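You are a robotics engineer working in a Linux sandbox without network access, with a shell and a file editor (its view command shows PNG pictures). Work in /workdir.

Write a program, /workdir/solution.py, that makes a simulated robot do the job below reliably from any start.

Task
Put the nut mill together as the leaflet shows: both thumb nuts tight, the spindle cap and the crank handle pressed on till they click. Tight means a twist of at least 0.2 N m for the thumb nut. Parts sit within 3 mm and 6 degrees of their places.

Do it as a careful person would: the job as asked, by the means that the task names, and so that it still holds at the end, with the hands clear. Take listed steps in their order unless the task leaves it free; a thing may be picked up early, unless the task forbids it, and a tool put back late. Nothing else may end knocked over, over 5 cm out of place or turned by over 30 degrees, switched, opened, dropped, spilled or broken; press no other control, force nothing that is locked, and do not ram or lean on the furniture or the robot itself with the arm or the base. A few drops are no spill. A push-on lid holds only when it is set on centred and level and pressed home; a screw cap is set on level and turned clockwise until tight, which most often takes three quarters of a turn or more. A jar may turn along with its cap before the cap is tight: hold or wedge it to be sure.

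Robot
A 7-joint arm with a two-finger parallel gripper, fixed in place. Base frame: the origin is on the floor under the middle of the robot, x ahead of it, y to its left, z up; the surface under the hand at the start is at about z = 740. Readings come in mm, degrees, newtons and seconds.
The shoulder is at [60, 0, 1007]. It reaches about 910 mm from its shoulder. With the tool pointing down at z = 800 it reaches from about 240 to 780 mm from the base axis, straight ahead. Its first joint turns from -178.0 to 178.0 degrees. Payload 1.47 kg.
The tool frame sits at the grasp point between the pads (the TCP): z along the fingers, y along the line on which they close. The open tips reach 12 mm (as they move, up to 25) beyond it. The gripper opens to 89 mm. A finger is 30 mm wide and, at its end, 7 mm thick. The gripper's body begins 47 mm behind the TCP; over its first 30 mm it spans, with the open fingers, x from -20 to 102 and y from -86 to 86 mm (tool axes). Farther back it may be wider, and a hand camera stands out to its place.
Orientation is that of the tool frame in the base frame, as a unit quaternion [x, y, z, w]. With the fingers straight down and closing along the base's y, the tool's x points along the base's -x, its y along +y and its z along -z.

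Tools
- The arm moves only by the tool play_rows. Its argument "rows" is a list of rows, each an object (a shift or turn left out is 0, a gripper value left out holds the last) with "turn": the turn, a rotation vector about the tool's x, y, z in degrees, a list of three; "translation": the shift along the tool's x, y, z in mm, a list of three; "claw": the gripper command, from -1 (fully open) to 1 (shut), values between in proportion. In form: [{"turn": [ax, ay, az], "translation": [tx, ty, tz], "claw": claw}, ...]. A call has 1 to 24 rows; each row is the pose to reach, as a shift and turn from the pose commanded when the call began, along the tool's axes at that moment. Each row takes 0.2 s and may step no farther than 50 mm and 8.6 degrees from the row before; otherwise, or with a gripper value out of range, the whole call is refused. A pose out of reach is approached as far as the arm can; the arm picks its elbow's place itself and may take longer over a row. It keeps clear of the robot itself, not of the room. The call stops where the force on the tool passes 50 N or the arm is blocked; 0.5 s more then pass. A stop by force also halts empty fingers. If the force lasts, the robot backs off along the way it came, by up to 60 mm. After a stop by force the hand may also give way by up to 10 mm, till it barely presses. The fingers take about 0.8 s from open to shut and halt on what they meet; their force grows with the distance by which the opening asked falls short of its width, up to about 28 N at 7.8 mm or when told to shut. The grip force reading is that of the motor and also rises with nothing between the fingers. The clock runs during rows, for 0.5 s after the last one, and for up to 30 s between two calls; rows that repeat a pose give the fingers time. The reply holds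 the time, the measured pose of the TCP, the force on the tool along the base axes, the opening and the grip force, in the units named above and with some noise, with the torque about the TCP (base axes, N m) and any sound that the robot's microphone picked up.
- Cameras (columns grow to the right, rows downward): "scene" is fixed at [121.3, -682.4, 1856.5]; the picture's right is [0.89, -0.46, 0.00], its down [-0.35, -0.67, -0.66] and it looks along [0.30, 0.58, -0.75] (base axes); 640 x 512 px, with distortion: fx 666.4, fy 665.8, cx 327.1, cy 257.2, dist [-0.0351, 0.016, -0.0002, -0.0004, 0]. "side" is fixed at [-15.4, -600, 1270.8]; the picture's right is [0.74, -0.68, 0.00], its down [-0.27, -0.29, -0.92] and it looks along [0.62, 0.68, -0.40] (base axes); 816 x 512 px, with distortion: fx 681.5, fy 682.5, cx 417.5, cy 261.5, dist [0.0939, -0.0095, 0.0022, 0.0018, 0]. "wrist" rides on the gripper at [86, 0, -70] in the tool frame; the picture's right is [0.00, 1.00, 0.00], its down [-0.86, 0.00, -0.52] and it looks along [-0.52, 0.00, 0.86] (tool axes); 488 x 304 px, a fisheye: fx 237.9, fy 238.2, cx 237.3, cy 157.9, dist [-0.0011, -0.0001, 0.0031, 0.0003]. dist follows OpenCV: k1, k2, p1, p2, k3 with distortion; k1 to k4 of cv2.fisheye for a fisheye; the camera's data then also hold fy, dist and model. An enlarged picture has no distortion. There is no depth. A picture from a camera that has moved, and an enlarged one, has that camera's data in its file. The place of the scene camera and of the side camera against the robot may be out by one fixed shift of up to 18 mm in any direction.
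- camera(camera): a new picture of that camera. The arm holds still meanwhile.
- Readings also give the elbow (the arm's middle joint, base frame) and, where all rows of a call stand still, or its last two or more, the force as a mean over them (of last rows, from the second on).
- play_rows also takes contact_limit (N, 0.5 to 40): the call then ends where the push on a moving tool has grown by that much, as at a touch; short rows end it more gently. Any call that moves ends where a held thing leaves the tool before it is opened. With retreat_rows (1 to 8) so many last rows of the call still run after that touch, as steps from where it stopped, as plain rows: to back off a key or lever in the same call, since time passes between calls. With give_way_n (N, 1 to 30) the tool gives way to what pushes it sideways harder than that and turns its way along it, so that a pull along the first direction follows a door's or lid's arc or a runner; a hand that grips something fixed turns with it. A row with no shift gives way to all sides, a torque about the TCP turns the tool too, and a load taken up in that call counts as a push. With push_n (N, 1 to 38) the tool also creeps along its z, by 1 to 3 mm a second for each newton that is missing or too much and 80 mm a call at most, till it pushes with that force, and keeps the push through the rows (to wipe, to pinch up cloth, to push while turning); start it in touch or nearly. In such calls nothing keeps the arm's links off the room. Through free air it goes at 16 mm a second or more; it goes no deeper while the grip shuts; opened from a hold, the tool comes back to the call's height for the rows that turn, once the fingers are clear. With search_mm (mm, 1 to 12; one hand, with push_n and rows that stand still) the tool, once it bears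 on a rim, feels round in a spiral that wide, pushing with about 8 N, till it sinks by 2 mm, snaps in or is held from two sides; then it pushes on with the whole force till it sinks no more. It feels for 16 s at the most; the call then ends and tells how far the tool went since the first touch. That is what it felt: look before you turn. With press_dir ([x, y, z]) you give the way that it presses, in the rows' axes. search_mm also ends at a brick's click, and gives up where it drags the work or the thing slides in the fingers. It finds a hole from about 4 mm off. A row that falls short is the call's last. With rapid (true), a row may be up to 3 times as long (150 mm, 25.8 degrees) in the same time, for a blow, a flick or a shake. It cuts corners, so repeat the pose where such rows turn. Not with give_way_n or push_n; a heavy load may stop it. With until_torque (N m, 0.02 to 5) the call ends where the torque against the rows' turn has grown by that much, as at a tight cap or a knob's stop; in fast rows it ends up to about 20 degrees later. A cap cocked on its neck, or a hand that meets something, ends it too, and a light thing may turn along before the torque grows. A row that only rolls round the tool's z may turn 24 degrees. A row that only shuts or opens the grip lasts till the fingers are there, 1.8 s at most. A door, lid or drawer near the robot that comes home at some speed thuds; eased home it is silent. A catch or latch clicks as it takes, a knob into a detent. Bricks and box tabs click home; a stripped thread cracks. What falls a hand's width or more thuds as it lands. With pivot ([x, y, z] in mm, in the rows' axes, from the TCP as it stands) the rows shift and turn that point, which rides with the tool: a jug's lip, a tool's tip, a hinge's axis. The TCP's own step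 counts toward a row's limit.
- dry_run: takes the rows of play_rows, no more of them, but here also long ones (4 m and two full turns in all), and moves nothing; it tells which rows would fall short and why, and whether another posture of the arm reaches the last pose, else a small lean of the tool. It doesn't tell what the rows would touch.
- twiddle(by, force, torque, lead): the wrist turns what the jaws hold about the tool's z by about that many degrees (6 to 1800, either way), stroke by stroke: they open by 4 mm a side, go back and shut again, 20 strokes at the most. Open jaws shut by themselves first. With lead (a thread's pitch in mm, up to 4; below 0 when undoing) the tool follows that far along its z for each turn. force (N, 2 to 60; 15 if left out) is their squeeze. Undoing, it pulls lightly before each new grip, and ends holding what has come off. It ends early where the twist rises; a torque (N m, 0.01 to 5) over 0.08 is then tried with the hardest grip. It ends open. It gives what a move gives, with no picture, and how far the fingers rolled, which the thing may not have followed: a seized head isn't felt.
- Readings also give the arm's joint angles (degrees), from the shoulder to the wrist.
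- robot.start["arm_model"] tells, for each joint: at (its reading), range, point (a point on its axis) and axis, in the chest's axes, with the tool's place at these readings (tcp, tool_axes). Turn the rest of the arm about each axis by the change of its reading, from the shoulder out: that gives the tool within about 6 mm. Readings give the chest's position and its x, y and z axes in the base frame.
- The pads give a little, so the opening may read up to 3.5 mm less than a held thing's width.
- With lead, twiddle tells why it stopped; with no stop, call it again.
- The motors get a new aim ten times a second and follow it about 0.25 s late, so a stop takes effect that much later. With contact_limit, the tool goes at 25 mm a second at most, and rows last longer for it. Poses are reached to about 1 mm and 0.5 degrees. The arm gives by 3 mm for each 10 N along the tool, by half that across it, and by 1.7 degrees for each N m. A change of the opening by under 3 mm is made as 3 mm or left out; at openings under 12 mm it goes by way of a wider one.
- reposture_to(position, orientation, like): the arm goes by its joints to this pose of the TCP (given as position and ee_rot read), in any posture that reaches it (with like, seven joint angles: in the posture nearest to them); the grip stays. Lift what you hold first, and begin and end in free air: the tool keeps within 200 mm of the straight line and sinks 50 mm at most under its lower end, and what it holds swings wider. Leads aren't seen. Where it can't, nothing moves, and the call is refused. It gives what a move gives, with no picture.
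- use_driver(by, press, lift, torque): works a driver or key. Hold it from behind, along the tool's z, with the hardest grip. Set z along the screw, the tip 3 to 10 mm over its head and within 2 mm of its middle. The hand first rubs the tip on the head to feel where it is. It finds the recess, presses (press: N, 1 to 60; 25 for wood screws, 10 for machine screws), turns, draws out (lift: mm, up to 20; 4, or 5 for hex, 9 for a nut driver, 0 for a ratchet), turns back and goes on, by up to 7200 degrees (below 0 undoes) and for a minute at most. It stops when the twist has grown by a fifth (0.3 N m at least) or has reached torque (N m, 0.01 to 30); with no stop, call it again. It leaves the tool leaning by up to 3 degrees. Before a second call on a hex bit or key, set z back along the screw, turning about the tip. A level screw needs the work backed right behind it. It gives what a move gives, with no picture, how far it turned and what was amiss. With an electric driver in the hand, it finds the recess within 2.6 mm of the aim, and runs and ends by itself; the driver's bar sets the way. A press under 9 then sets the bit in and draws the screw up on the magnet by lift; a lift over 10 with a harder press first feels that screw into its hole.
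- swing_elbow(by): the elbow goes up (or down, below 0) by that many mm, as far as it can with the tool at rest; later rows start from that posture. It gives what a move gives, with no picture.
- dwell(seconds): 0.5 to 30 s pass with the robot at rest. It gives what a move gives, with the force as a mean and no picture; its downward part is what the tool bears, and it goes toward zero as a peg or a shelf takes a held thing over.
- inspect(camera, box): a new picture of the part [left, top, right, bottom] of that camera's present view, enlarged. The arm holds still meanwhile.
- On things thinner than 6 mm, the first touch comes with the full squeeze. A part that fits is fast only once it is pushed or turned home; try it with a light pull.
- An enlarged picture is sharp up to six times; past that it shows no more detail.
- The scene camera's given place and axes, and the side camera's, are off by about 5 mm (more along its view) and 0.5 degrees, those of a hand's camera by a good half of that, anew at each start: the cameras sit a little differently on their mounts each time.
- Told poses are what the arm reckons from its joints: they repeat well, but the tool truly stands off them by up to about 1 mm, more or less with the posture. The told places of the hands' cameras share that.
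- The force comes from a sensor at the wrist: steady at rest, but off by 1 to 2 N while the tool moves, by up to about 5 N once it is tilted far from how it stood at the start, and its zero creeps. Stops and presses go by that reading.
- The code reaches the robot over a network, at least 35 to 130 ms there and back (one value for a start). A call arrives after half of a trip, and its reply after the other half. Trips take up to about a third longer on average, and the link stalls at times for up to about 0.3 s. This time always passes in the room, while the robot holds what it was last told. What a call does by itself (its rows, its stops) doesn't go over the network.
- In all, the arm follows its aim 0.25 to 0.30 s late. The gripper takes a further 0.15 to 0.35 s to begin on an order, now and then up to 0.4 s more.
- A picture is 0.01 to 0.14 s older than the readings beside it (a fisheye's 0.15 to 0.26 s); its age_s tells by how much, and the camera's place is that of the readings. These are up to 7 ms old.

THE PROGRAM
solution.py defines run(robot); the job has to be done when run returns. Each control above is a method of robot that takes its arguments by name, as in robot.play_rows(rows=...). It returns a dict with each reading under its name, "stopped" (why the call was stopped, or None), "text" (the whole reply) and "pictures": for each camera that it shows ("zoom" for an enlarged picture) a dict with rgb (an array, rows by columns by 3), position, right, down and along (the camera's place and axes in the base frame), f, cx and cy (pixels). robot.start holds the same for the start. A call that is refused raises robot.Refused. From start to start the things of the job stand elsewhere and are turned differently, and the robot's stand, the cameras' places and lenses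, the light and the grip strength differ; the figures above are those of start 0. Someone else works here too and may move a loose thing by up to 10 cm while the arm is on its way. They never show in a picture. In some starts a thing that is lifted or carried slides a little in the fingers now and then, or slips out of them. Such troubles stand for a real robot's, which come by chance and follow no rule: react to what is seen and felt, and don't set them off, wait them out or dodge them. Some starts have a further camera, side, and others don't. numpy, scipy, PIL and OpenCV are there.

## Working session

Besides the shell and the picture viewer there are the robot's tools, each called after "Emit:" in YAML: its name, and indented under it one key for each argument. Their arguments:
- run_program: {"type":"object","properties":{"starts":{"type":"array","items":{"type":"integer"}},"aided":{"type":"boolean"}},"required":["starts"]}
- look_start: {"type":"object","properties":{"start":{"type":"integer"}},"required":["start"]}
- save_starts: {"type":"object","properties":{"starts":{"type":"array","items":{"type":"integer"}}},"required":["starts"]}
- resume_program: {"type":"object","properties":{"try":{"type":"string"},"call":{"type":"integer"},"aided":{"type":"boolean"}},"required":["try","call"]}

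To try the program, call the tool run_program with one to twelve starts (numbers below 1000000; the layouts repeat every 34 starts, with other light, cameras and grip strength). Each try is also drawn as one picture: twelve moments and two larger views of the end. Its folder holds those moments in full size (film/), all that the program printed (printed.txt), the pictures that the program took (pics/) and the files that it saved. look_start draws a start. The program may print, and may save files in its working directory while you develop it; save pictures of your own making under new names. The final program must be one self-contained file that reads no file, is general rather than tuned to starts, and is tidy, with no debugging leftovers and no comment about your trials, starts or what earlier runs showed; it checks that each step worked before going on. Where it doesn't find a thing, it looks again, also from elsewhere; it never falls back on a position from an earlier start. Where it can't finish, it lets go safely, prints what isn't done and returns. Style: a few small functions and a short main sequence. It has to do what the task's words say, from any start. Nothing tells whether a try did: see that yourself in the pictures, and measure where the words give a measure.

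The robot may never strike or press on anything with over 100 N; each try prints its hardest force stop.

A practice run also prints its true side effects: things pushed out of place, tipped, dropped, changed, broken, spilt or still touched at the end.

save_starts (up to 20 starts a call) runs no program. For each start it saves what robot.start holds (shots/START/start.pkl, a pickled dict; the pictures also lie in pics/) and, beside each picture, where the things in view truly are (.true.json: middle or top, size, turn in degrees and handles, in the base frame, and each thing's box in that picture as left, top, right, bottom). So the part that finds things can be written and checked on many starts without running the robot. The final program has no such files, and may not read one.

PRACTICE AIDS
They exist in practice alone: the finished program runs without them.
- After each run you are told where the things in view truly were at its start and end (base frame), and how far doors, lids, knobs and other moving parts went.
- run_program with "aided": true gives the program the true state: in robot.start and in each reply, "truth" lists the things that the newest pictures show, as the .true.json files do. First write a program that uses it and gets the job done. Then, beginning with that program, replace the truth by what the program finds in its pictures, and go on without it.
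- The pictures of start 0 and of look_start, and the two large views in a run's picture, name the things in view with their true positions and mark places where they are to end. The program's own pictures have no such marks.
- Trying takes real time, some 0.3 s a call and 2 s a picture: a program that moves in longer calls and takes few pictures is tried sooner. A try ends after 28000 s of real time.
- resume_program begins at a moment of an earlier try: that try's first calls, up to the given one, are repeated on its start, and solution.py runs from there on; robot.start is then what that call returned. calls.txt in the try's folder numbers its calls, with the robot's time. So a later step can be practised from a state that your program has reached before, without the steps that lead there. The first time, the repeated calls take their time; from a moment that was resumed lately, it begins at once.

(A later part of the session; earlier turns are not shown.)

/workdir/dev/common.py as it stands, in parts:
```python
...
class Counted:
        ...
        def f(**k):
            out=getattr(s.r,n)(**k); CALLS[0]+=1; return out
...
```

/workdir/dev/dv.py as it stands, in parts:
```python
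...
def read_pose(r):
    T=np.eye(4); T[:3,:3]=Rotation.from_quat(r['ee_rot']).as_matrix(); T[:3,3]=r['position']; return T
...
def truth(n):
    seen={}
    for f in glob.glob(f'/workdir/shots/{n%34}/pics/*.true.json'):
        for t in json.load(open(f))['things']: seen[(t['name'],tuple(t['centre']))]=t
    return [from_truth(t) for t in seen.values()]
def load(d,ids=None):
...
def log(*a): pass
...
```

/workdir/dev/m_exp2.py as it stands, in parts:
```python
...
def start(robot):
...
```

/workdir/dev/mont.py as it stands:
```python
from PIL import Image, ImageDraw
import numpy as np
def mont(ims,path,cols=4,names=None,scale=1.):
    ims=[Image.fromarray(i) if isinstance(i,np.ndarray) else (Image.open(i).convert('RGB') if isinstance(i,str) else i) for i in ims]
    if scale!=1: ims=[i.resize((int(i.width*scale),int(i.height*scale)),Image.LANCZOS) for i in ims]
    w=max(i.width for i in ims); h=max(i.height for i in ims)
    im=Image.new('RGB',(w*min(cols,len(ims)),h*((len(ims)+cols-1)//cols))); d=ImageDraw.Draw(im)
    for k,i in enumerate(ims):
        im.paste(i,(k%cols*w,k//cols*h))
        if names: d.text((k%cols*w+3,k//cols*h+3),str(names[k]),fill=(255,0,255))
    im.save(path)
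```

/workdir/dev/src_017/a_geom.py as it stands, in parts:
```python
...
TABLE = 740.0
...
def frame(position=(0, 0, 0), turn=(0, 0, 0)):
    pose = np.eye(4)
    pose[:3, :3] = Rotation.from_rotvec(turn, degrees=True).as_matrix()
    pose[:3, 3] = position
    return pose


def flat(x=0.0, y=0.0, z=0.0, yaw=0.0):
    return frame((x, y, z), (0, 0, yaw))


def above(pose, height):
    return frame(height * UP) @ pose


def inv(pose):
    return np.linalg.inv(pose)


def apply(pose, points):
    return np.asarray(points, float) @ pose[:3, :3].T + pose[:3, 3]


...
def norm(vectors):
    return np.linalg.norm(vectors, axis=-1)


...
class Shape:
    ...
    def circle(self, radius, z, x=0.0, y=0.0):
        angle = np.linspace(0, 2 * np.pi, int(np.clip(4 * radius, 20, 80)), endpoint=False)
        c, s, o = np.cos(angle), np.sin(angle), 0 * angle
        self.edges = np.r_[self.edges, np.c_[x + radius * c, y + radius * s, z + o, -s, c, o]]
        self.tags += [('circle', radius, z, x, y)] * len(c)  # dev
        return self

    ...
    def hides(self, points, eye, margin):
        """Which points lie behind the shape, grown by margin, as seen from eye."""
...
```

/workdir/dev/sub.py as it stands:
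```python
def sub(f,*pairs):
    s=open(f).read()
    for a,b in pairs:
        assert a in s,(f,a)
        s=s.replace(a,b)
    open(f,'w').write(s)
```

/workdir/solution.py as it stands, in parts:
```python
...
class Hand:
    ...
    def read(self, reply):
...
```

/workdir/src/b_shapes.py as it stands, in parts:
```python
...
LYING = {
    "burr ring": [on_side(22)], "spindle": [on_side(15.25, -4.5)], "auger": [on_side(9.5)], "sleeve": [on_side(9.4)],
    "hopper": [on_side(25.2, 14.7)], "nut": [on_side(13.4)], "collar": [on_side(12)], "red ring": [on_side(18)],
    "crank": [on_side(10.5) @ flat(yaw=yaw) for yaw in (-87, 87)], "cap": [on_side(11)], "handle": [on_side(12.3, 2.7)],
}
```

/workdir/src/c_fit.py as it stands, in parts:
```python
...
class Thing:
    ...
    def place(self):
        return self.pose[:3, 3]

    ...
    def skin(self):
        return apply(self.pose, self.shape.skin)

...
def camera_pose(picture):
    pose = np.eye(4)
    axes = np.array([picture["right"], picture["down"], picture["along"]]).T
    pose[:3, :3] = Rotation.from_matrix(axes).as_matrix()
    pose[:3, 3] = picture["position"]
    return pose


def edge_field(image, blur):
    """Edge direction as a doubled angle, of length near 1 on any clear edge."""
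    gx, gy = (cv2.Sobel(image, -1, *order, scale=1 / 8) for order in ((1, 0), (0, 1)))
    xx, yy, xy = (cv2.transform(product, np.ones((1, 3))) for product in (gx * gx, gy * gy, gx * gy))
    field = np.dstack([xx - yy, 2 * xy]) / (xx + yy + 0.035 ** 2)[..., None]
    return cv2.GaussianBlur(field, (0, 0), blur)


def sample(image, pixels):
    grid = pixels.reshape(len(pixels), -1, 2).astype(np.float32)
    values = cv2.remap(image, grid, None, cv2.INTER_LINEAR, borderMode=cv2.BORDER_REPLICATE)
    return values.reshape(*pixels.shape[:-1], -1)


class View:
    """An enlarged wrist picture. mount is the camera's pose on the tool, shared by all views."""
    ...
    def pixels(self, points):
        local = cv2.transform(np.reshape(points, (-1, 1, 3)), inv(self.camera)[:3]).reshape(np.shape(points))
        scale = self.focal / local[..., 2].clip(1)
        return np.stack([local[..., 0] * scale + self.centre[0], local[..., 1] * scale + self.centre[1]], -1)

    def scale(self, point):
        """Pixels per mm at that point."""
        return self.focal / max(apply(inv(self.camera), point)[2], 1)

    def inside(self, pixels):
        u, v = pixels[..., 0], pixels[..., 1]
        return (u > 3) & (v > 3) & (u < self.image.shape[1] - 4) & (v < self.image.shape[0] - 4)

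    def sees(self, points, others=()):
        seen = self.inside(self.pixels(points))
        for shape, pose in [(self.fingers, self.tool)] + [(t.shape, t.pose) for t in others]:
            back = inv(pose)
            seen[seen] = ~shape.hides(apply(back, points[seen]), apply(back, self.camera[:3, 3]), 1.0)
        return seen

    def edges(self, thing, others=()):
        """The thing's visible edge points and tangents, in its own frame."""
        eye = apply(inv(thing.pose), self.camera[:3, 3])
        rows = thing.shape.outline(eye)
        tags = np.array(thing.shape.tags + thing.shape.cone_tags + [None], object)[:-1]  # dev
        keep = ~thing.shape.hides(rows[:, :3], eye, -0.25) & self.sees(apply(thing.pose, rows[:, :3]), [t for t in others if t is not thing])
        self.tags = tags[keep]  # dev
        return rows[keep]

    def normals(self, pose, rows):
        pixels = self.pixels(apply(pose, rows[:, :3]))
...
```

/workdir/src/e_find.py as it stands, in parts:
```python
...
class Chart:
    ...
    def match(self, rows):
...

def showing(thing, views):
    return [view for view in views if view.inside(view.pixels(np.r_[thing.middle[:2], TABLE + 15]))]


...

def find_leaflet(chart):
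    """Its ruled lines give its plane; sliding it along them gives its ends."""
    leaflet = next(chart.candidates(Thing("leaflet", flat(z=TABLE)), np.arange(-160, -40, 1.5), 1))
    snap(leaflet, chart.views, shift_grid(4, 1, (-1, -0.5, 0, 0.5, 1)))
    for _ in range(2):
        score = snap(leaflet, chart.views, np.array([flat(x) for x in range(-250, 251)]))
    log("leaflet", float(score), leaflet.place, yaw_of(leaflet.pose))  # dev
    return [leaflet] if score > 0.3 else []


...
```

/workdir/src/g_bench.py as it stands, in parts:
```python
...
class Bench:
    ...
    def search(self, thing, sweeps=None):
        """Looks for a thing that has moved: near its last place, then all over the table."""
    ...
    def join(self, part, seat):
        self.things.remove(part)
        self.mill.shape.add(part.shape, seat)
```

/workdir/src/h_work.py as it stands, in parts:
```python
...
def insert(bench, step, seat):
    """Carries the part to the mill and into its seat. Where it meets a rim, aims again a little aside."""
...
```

Emit:
run_program:
  starts: [0,1,6,9]
  aided: true

```text
start 0: the simulator could not run this start; take another

start 1: the simulator could not run this start; take another

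start 6: the simulator could not run this start; take another

start 9: the simulator could not run this start; take another
```

```bash
cd /workdir; ls runs | tail -6; ls runs/020* 2>/dev/null | head -20; df -h /workdir /tmp | cat; free -m; python3 -c "import ast;ast.parse(open('solution.py').read())"
```

```text
019_start4
019_start6
020_start0
020_start1
020_start6
020_start9
runs/020_start0:
log.txt
o062_sleeve.png
o064_sleeve.png
o068_sleeve.png
o077_auger.png
o079_auger.png
o083_auger.png
o087_auger.png
o110_auger.png
o112_auger.png
o116_auger.png
o120_auger.png
o122_auger.png
o133_auger.png
o135_auger.png
o139_auger.png
o143_auger.png
o145_auger.png
o153_auger.png
Filesystem      Size  Used Avail Use% Mounted on
/dev/vda        252G  4.8G   77G   6% /
/dev/vda        252G  4.8G   77G   6% /
               total        used        free      shared  buff/cache   available
Mem:            3984         331        3570          13         325        3652
Swap:              0           0           0
```

```bash
cd /workdir; for n in 0 1 6 9; do echo == $n $(ls runs/020_start$n | wc -l) $(ls runs/020_start$n/pics 2>/dev/null | wc -l); stat -c %y runs/020_start$n/log.txt; grep -E "LAY|FOUND|STOOD|MISHAP|RELAID|DONE|FAILED|END|regrip" runs/020_start$n/log.txt | cut -c1-150; tail -1 runs/020_start$n/log.txt | cut -c1-150; done
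```

```text
== 0 59 446
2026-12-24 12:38:33.252616489 +0000
[71] MISHAP the part has slipped out of the fingers TRUE [151.3 213.7   0. ] tilt 0 yaw -37.0
[93] LAY auger TRUE [252.4  34.4  -4. ] tilt 90 yaw -122.0
[108] FOUND auger True [ 547.04 -122.97  749.5 ] TRUE [252.4  34.4  -4. ] tilt 90 yaw -122.0
[129] RELAID TRUE [275.7 133.8  -4. ] tilt 90 yaw 88.0
[131] regrip auger 6.70 [-13.83 663.8  770.69 100.83  35.  ] [-13.66 654.83 770.69  10.66  35.  ]
[151] regrip auger 4.28 [-13.72 651.   768.11  10.72  55.  ] [ -14.19  651.92  769.09 -150.81  -35.  ]
[176] STOOD auger [282.77 136.45  -0.  ] TRUE [281.7 136.9   0. ] tilt 0 yaw -119.0
[194] LAY burr ring TRUE [-205.9   47.4   -4. ] tilt 90 yaw -59.0
[209] FOUND burr ring False [478.   690.   754.25] TRUE [-205.9   47.4   -4. ] tilt 90 yaw -59.0
[212] STOOD burr ring [-559.69  -47.59   -0.  ] TRUE [-205.9   47.4   -4. ] tilt 90 yaw -59.0
[231] LAY nut TRUE [-84.  115.6   0. ] tilt 180 yaw -53.0
[246] FOUND nut False [634.   212.   747.25] TRUE [-84.  115.6   0. ] tilt 180 yaw -53.0
[249] STOOD nut [-83.97 115.21  -0.  ] TRUE [-84.  115.6   0. ] tilt 180 yaw -53.0
[267] LAY collar TRUE [258.1  56.5   0. ] tilt 180 yaw -45.0
[282] FOUND collar False [ 569.   -130.    746.25] TRUE [258.1  56.5   0. ] tilt 180 yaw -45.0
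[285] STOOD collar [258.93  55.1   -0.  ] TRUE [258.1  56.5   0. ] tilt 180 yaw -45.0
[304] LAY red ring TRUE [204.8  70.6  -7. ] tilt 90 yaw 61.0
[319] FOUND red ring True [584.22 -77.8  758.  ] TRUE [204.8  70.6  -7. ] tilt 90 yaw 61.0
[321] regrip red ring 7.07 [ -9.29 581.68 770.53  67.29  55.  ] [ 24.96 630.1  764.55  35.04 -35.  ]
[333] MISHAP the arm does not get there TRUE [-85.5  30.5 212. ] tilt 172 yaw 108.0
[364] LAY cap TRUE [-150.1   61.4   -4. ] tilt 90 yaw 139.0
[379] FOUND cap False [581. 278. 749.] TRUE [-150.1   61.4   -4. ] tilt 90 yaw 139.0
[380] STOOD cap [-149.2    61.28   -0.  ] TRUE [-150.1   61.4   -4. ] tilt 90 yaw 139.0
[398] LAY handle 
[413] FOUND handle True [468.34  16.06 753.83] 
[414] RELAID 
[417] MISHAP the handle cannot be gripped where it is 
[436] LAY hopper TRUE [199.7 -40.5 -18. ] tilt 72 yaw 61.0
[498] find hopper [ 0.17 -0.05 -0.07] None None
== 1 62 470
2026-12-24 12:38:16.304617250 +0000
[78] LAY sleeve TRUE [ -35.6 -195.1   -3. ] tilt 90 yaw 44.0
[93] FOUND sleeve True [635.8   92.81 749.4 ] TRUE [ -35.6 -195.1   -3. ] tilt 90 yaw 44.0
[93] regrip sleeve 1.90 [  9.9 656.8 766.7  51.1   0. ] [ 10.59 646.1  766.7  -39.59   0.  ]
[113] regrip sleeve 6.18 [ 10.65 645.37 770.69 -39.65 -35.  ] [ 20.45 588.65 799.05 -50.45  55.  ]
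[134] STOOD sleeve [  80.51 -163.22   -0.  ] 
[153] LAY auger 
[168] FOUND auger True [537.03 157.96 749.5 ] 
[170] regrip auger 6.13 [ 15.42 567.87 768.11 130.58  55.  ] [-18.33 570.05 769.09 -11.67 -35.  ]
[192] STOOD auger [-253.84  -10.05   -0.  ] 
[210] LAY burr ring 
[225] FOUND burr ring False [ 867.   -428.    754.25] 
[228] STOOD burr ring [-603.1  -258.12   -0.  ] 
[247] LAY nut 
[262] FOUND nut True [ 642.99 -136.99  753.4 ] 
[262] regrip nut 8.02 [-13.49 661.88 768.03 105.49  55.  ] [ -13.14  649.69  764.71 -106.86  -35.  ]
[270] MISHAP something is in the way of the nut 
[292] LAY collar 
[307] FOUND collar False [591.   116.   746.25] 
[310] STOOD collar [  -1.14 -159.37   -0.  ] 
[328] LAY red ring 
[343] FOUND red ring True [673.2 -84.8 758. ] 
[343] regrip red ring 5.91 [  -8.71  671.14  772.95 -111.29  -35.  ] [ 12.27 661.24 764.95  62.73  55.  ]
[367] STOOD red ring [  18.21 -227.4    -0.  ] 
[385] LAY cap 
[400] FOUND cap False [ 571. -120.  749.] 
[401] STOOD cap [-220.07  -69.     -0.  ] 
[420] LAY handle 
[435] FOUND handle False [600.   415.   761.75] 
[438] STOOD handle [ 281.17 -258.28   -0.  ] 
[456] LAY hopper 
[518] find hopper [ 0.27  0.21 -0.11] None None
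== 6 70 486
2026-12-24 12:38:36.008616366 +0000
[78] LAY sleeve TRUE [ -89.2 -110.7   -4. ] tilt 90 yaw 67.0
[93] FOUND sleeve True [494.8  113.81 749.4 ] TRUE [ -89.2 -110.7   -4. ] tilt 90 yaw 67.0
[95] regrip sleeve 4.82 [ 14.82 523.44 766.7   46.18   0.  ] [-14.24 507.37 766.7  -44.76   0.  ]
[115] regrip sleeve 3.62 [-14.16 506.69 770.69 -44.84 -35.  ] [-10.96 470.13 799.05 -19.04  55.  ]
[138] STOOD sleeve [124.94 -99.67  -0.  ] TRUE [124.1 -99.6   0. ] tilt 180 yaw 12.0
[156] LAY auger TRUE [ -67.  -127.1   -1. ] tilt 90 yaw -22.0
[171] FOUND auger True [476.03  93.96 749.5 ] TRUE [ -67.  -127.1   -1. ] tilt 90 yaw -22.0
[173] regrip auger 2.97 [ 10.46 492.49 766.7  140.54   0.  ] [ 11.55 490.02 766.7  -70.55   0.  ]
[194] regrip auger 4.72 [ 11.89 489.   768.11 -70.89  55.  ] [ 12.67 492.17 769.09  92.33 -35.  ]
[216] STOOD auger [ -64.22 -118.3    -0.  ] TRUE [ -66.1 -117.9    0. ] tilt 180 yaw -95.0
[236] LAY burr ring TRUE [118.9 -40.8  -5. ] tilt 90 yaw 126.0
[300] FOUND burr ring False [528.   647.   754.25] TRUE [118.9 -40.8  -5. ] tilt 90 yaw 126.0
[303] STOOD burr ring [-622.24 -144.79   -0.  ] TRUE [118.9 -40.8  -5. ] tilt 90 yaw 126.0
[317] MISHAP the arm does not get there TRUE [104.6 -39.5  42. ] tilt 89 yaw -86.0
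[340] LAY collar TRUE [-110.9 -171.8    0. ] tilt 180 yaw -119.0
[355] FOUND collar False [437.   142.   746.25] TRUE [-110.9 -171.8    0. ] tilt 180 yaw -119.0
[358] STOOD collar [-109.85 -172.38   -0.  ] TRUE [-110.9 -171.8    0. ] tilt 180 yaw -119.0
[376] LAY red ring TRUE [-134.4  -95.1   -7. ] tilt 90 yaw 8.0
[391] FOUND red ring True [514.99 155.99 758.  ] TRUE [-134.4  -95.1   -7. ] tilt 90 yaw 8.0
[391] regrip red ring 2.66 [ 16.5  549.9  768.84 -15.5    0.  ] [ 18.16 536.52 768.84  72.84   0.  ]
[411] regrip red ring 5.66 [ 18.87 538.61 772.95  72.13 -35.  ] [ 17.61 525.17 764.95 -32.61  55.  ]
[434] STOOD red ring [-132.44  -96.6    -0.  ] TRUE [-134.5  -94.1    0. ] tilt 180 yaw 39.0
[448] MISHAP the arm does not get there TRUE [122.3 -36.4  49. ] tilt 89 yaw 80.0
[465] MISHAP the arm does not get there 
[489] LAY hopper TRUE [130.2  80.5 -15. ] tilt 72 yaw 175.0
[551] find hopper [ 0.26  0.06 -0.18] None None
== 9 37 374
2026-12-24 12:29:30.572640860 +0000
[79] LAY sleeve TRUE [153.6 -83.7  -3. ] tilt 90 yaw 120.0
[94] FOUND sleeve True [496.8   -1.79 749.4 ] TRUE [153.6 -83.7  -3. ] tilt 90 yaw 120.0
[95] RELAID TRUE [153.6 -83.7  -3. ] tilt 90 yaw 120.0
[98] MISHAP the sleeve cannot be gripped where it is TRUE [153.6 -83.7  -3. ] tilt 90 yaw 120.0
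[117] LAY auger TRUE [ -42.1 -121.3   -4. ] tilt 90 yaw 61.0
[132] FOUND auger True [454.95 192.98 749.5 ] TRUE [ -42.1 -121.3   -4. ] tilt 90 yaw 61.0
[134] regrip auger 9.02 [ 22.05 484.52 768.11  39.95  55.  ] [ -3.25 670.89 769.09 -71.75 -35.  ]
[157] STOOD auger [175.21  84.18  -0.  ] TRUE [174.5  85.    0. ] tilt 0 yaw -31.0
[176] LAY burr ring TRUE [ -38.  -115.4   -9. ] tilt 90 yaw 89.0
[191] FOUND burr ring False [461.   190.   754.25] TRUE [ -38.  -115.4   -9. ] tilt 90 yaw 89.0
[194] STOOD burr ring [ -39.1  -115.29   -0.  ] TRUE [ -38.  -115.4   -9. ] tilt 90 yaw 89.0
[194] NOLAY nut
[212] LAY collar TRUE [-127.5  -27.8    0. ] tilt 0 yaw -121.0
[227] FOUND collar False [548.   281.   746.25] TRUE [-127.5  -27.8    0. ] tilt 0 yaw -121.0
[230] STOOD collar [-128.23  -26.36   -0.  ] TRUE [-127.5  -27.8    0. ] tilt 0 yaw -121.0
[230] NOLAY red ring
[249] LAY cap TRUE [ 116.6 -137.1   -4. ] tilt 90 yaw -60.0
[264] FOUND cap False [443.  34. 749.] TRUE [ 116.6 -137.1   -4. ] tilt 90 yaw -60.0
[265] STOOD cap [ 116.48 -136.62   -0.  ] TRUE [ 116.6 -137.1   -4. ] tilt 90 yaw -60.0
[283] LAY handle 
[298] FOUND handle False [547.   468.   761.75] 
[299] STOOD handle [-315.2   -23.37   -0.  ] 
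[317] LAY hopper TRUE [108.1  61.1 -23. ] tilt 72 yaw -70.0
[379] find hopper [ 0.18  0.13 -0.39] None None
```

```bash
cd /workdir; ls runs/020_start0/pics | head -4; cat > dev/lay_data.py <<'F'
from dv import *
import re,os
def cases(d):
    n=int(re.search(r'start(\d+)',d).group(1)); L=open(d+'/log.txt').read().split('\n')
    s=pickle.load(open(f'/workdir/shots/{n}/start.pkl','rb')); told=inv(read_pose(s))@camera_pose(s['pictures']['wrist'])
    nums=lambda t:[float(x) for x in re.findall(r'-?\d+\.?\d*',t)]
    m=nums(next(l for l in L if '] mount' in l).split('mount')[1]); mount=frame(m[:3],m[3:])
    Z=sorted(glob.glob(d+'/pics/*zoom.png'))
    def view(f):
        p=json.load(open(f[:-3]+'json')); p['rgb']=np.array(Image.open(f).convert('RGB')); return View(p,camera_pose(p)@inv(told),mount,31)
    return n,L,Z,view,nums
F
python3 - <<'F'
import sys; sys.path.insert(0,'dev')
from lay_data import *
n,L,Z,view,nums=cases('runs/020_start0'); print(len(Z),Z[:3],Z[-1]); print(json.load(open(Z[40][:-3]+'json')).keys()); print('\n'.join(L[:24]))
F
```

```text
000_scene.json
000_scene.png
000_side.json
000_side.png
187 ['runs/020_start0/pics/005_zoom.png', 'runs/020_start0/pics/006_zoom.png', 'runs/020_start0/pics/008_zoom.png'] runs/020_start0/pics/531_zoom.png
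dict_keys(['position', 'right', 'down', 'along', 'f', 'cx', 'cy', 'age_s'])
[50] find base [0.56 0.32 0.27] [515. 130. 825.] False
[60] leaflet 0.70 [761.16 104.25 740.  ] -88.00
[60] find cup [0.72 0.69 0.33] [453.79 323.4  764.  ] False
[60] knob [ 0.23 -0.01]
[60] find deck [0.7  0.43 0.11] [676.  301.  750.5] False
[60] find hopper [ 0.7   0.27 -0.03] [ 736. -177.  766.] False
[60] find bridge [0.74 0.34 0.3 ] [673.  80. 744.] False
[60] find red ring [0.79 0.13 0.06] [602.   -61.   745.75] False
[60] find nut [0.78 0.76 0.06] [385.   151.   747.25] False
[60] find nut [0.76 0.06 0.05] [424.   -23.   747.25] False
[60] find collar [0.78 0.29 0.19] [453.   -71.   746.25] False
[60] find burr ring [0.66 0.45 0.34] [390.    82.   754.25] False
[60] find spindle [0.64 0.21 0.2 ] [719.  194.  809.5] False
[60] find sleeve [0.77 0.75 0.14] [727.   -25.   777.25] False
[60] find sleeve [0.75 0.14 0.12] [659.   -85.   777.25] False
[60] find auger [0.54 0.24 0.24] [ 548.  -166.   756.5] False
[60] find crank [0.57 0.35 0.35] [528.65 -24.63 756.5 ] False
[60] find handle [0.61 0.41 0.41] [471.   -20.   761.75] False
[60] find cap [0.64 0.34 0.29] [674. -25. 749.] False
[60] mount [ 86.65  -1.8  -70.76] [-24.29 -24.44  87.71]
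[62]    see sleeve 0.80 0.93 d [-0.18 -0.05  0.1 ] turn [-0. -0.  0.] err [1.3 0.3 0. ] t0
[64]    see sleeve 0.85 0.94 d [ 0.28 -0.62 -0.16] turn [-0. -0. -0.] err [0.7 0.7 0. ] t0
[67]       feel False left [0.28 0.09 0.22] f [-0.01 -0.23  0.45] 30.80
[68]    see sleeve 0.77 0.97 d [ 0.57 -0.03 -0.33] turn [-0. -0. -0.] err [ 0.7  1.3 -0. ] t0
```

```bash
cd /workdir; cat >> dev/lay_data.py <<'F'
def dataset(d):
    n,L,Z,view,nums=cases(d); call=lambda f:int(os.path.basename(f)[:3]); T=truth(n); mill=next(t for t in T if t.kind=='base')
    for l in L[:22]:
        if '] leaflet' in l: v=nums(l); T.append(Thing('leaflet',flat(*v[2:5],v[5])))
        if 'find handle' in l: v=nums(l); T.append(Thing('handle',flat(v[4],v[5],TABLE)))
    for t in list(T):
        if t.kind=='spindle': T.append(Thing('stand',above(t.pose,-7)))
    area=ConvexHull(np.concatenate([t.skin[:,:2] for t in T if t.kind!='leaflet'])); first=[f for f in Z if call(f)<=50]; T0=list(T); out=[]
    for l in L:
        m=re.match(r'\[(\d+)\] (LAY|STOOD) (burr ring|red ring|\w+)',l)
        if not m: continue
        c,what,kind=int(m[1]),m[2],m[3]; tr=nums(l.split('TRUE')[1]) if 'TRUE' in l else None
        if what=='LAY':
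            names=[t for t in T if t.kind==kind]
            if kind in('nut','sleeve'):
                v=nums(next(x for x in L if 'find '+kind in x)); names.sort(key=lambda t:norm(t.place[:2]-v[-3:-1]))
            if names: T.remove(names[0])
            fs=[f for f in Z if c<call(f)<=c+14][:8]
            out.append(dict(kind=kind,files=fs,known=list(T),xy=tr and apply(mill.pose,tr[:3])[:2],tilt=tr and tr[3]))
        elif not tr or tr[3] in(0,180): T.append(Thing(kind,flat(*apply(mill.pose,(tr or nums(l)[1:])[:3])[:2],TABLE)))
    return view,first,T0,area,out
F
cat > dev/t_x.py <<'F'
from lay_data import *
ims=[];names=[]
for n in (0,6,9):
    view,first,T0,area,out=dataset(f'runs/020_start{n}')
    for c in out:
        if c['xy'] is None and c['kind']=='handle' and n==0: c['xy']=np.array([468,16.]); c['tilt']=90
        if c['xy'] is None or c['tilt'] in(0,180) or (c['kind'] in('sleeve','red ring') and n!=6): continue
        p=np.r_[c['xy'],TABLE+15]; vs=[v for v in map(view,c['files']) if v.inside(v.pixels(p))]
        if not vs: print('unseen',n,c['kind']); continue
        v=min(vs,key=lambda v:norm(v.pixels(p)-244)); r=(60 if c['kind']=='hopper' else 36)*v.scale(p)
        im=np.clip(np.exp(v.image)-20,0,255).astype(np.uint8)
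        ims.append(cv2.resize(cv2.getRectSubPix(im,(int(2*r),int(2*r)),tuple(v.pixels(p))),(240,240),interpolation=cv2.INTER_CUBIC)); names.append('%d %s %d'%(n,c['kind'],len(vs)))
mont(ims,'pics/m.png',5,names)
F
python3 dev/t_x.py
```

```text
unseen 0 burr ring
unseen 0 cap
unseen 6 auger
unseen 9 burr ring
```

View /workdir/pics/m.png

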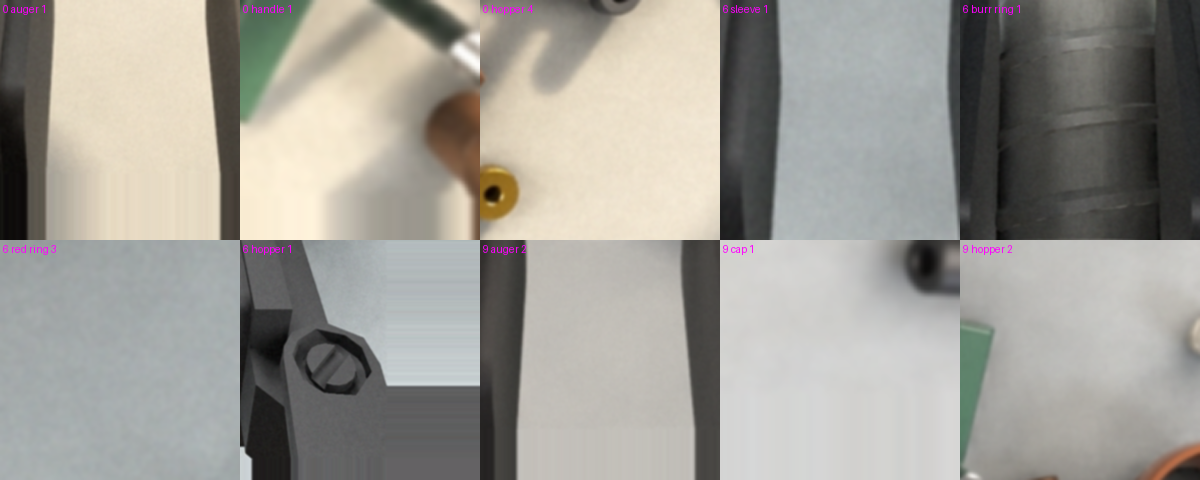

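```bash
cd /workdir; python3 - <<'F'
import glob,json,os
for n in (0,6):
    Z=sorted(glob.glob(f'runs/020_start{n}/pics/*zoom.png'))
    print(' '.join(os.path.basename(f)[:3]+':%d'%json.load(open(f[:-3]+'json'))['f'] for f in Z[28:64]))
F
```

```text
052:410 053:409 056:410 057:409 063:346 065:544 068:344 070:541 073:1820 075:753 080:650 090:1820 093:1133 097:1054 102:798 113:410 114:409 116:410 117:409 120:410 121:409 123:410 124:409 128:1820 130:1331 135:1019 140:775 142:783 155:1820 157:1387 161:1098 166:835 168:836 177:1820 179:1311 184:1104
052:410 053:409 055:410 056:409 062:349 064:522 067:348 069:525 072:1820 074:756 079:652 084:535 095:410 096:409 098:410 099:409 102:410 103:409 105:410 106:409 113:1484 115:857 119:698 124:622 127:622 136:1820 138:908 143:1037 147:743 150:749 162:1820 164:1130 168:1056 173:795 183:410 184:409
```

```bash
cd /workdir; python3 - <<'F'
import sys; sys.path.insert(0,'dev')
from sub import sub
sub('dev/lay_data.py',("first=[f for f in Z if call(f)<=50]; T0=list(T); out=[]","T0=list(T); out=[]\n    import itertools; G=[list(g) for k,g in itertools.groupby(Z,lambda f:405<json.load(open(f[:-3]+'json'))['f']<413) if k]; G=[g for g in G if len(g)>=8]; first=G.pop(0)"),
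("fs=[f for f in Z if c<call(f)<=c+14][:8]","fs=G.pop(0)[:8]"))
F
python3 dev/t_x.py
```

```text
(no output)
```

View /workdir/pics/m.png

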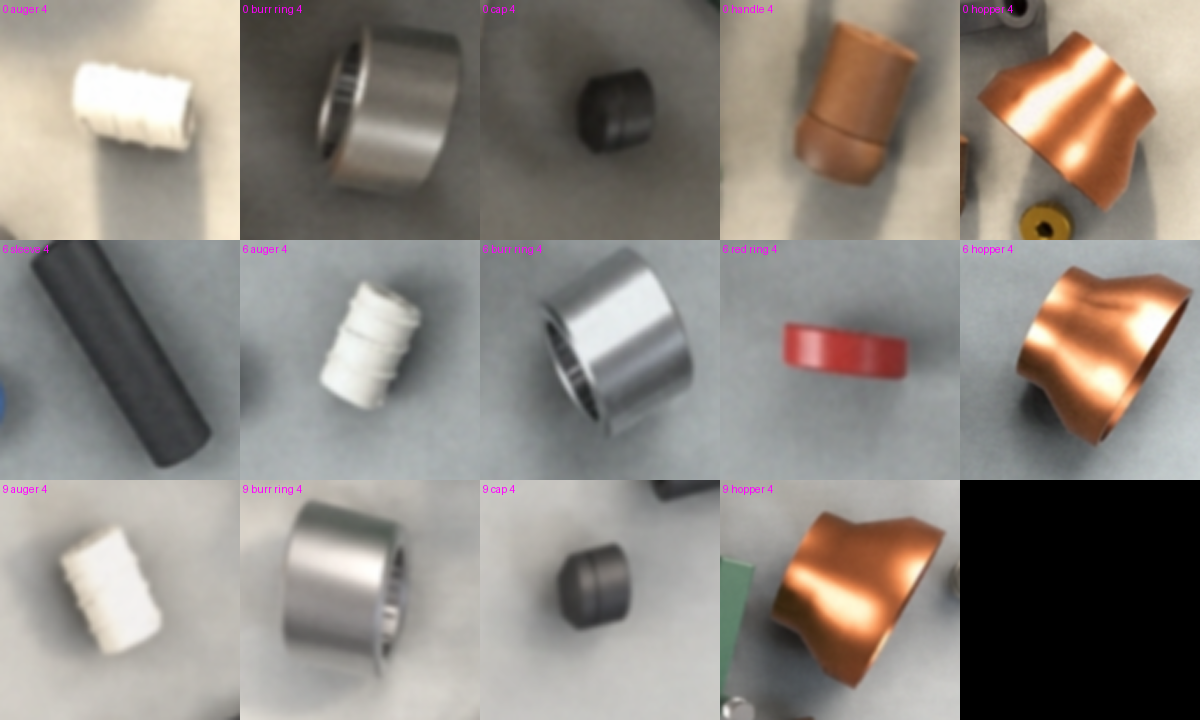

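```bash
cd /workdir; python3 - <<'F'
import sys; sys.path.insert(0,'dev')
from sub import sub
sub('src/c_fit.py',
('''        keep = ~thing.shape.hides(rows[:, :3], eye, -0.25) & self.sees(apply(thing.pose, rows[:, :3]), [t for t in others if t is not thing])
''','''        keep = ~thing.shape.hides(rows[:, :3], eye, -0.25)
        if thing.kind in LYING and thing.lying:  # from the side, only the flanks and the ends show
            keep &= (abs(rows[:, 5]) > 0.3) | (rows[:, 2] < 7.5) | (rows[:, 2] > thing.shape.top - 2)
        keep &= self.sees(apply(thing.pose, rows[:, :3]), [t for t in others if t is not thing])
'''))
s=open('src/e_find.py').read()
a=s.index('def showing('); b=s.index('def find_leaflet(')
old=s[a:b]
open('dev/old_find.txt','w').write(old)
F
cat > dev/t_x.py <<'F'
from lay_data import *
import time
CELLS = np.stack(np.meshgrid(np.arange(180, 980, 4.), np.arange(-700, 700, 4.)), -1)
def unexplained(views, known):
    points = np.dstack([CELLS, np.full(CELLS.shape[:2], TABLE + 10)])
    least = np.full(CELLS.shape[:2], np.inf)
    for view in views:
        seen = cv2.erode(view.sees(points, known).astype(np.uint8), np.ones((3, 3))) > 0
        strength = cv2.GaussianBlur(norm(edge_field(view.image, 1.2)), (0, 0), 4)
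        least[seen] = np.minimum(least, sample(strength, view.pixels(points))[..., 0])[seen]
    return np.where(np.isfinite(least), least, 0)
ims=[];names=[]
for n in (0,6,9):
    view,first,T0,area,out=dataset(f'runs/020_start{n}'); t0=time.time()
    c0=unexplained([view(f) for f in first],T0); print(time.time()-t0)
    show=lambda m:cv2.cvtColor(np.clip(m*500,0,255).astype(np.uint8),cv2.COLOR_GRAY2RGB)
    ims.append(show(c0)); names.append('first')
    for c in out:
        if c['kind'] not in('auger','burr ring','cap','handle','hopper','red ring'): continue
        im=show(unexplained([view(f) for f in c['files']],c['known']))
        if c['xy'] is not None: cv2.circle(im,(int((c['xy'][0]-180)/4),int((c['xy'][1]+700)/4)),14,(255,0,0))
        ims.append(im); names.append('%d %s'%(n,c['kind']))
    while len(ims)%7: ims.append(ims[-1]*0); names.append('')
mont(ims,'pics/m.png',7,names)
F
python3 dev/t_x.py
```

```text
8.775659561157227
7.439685821533203
9.37938117980957
```

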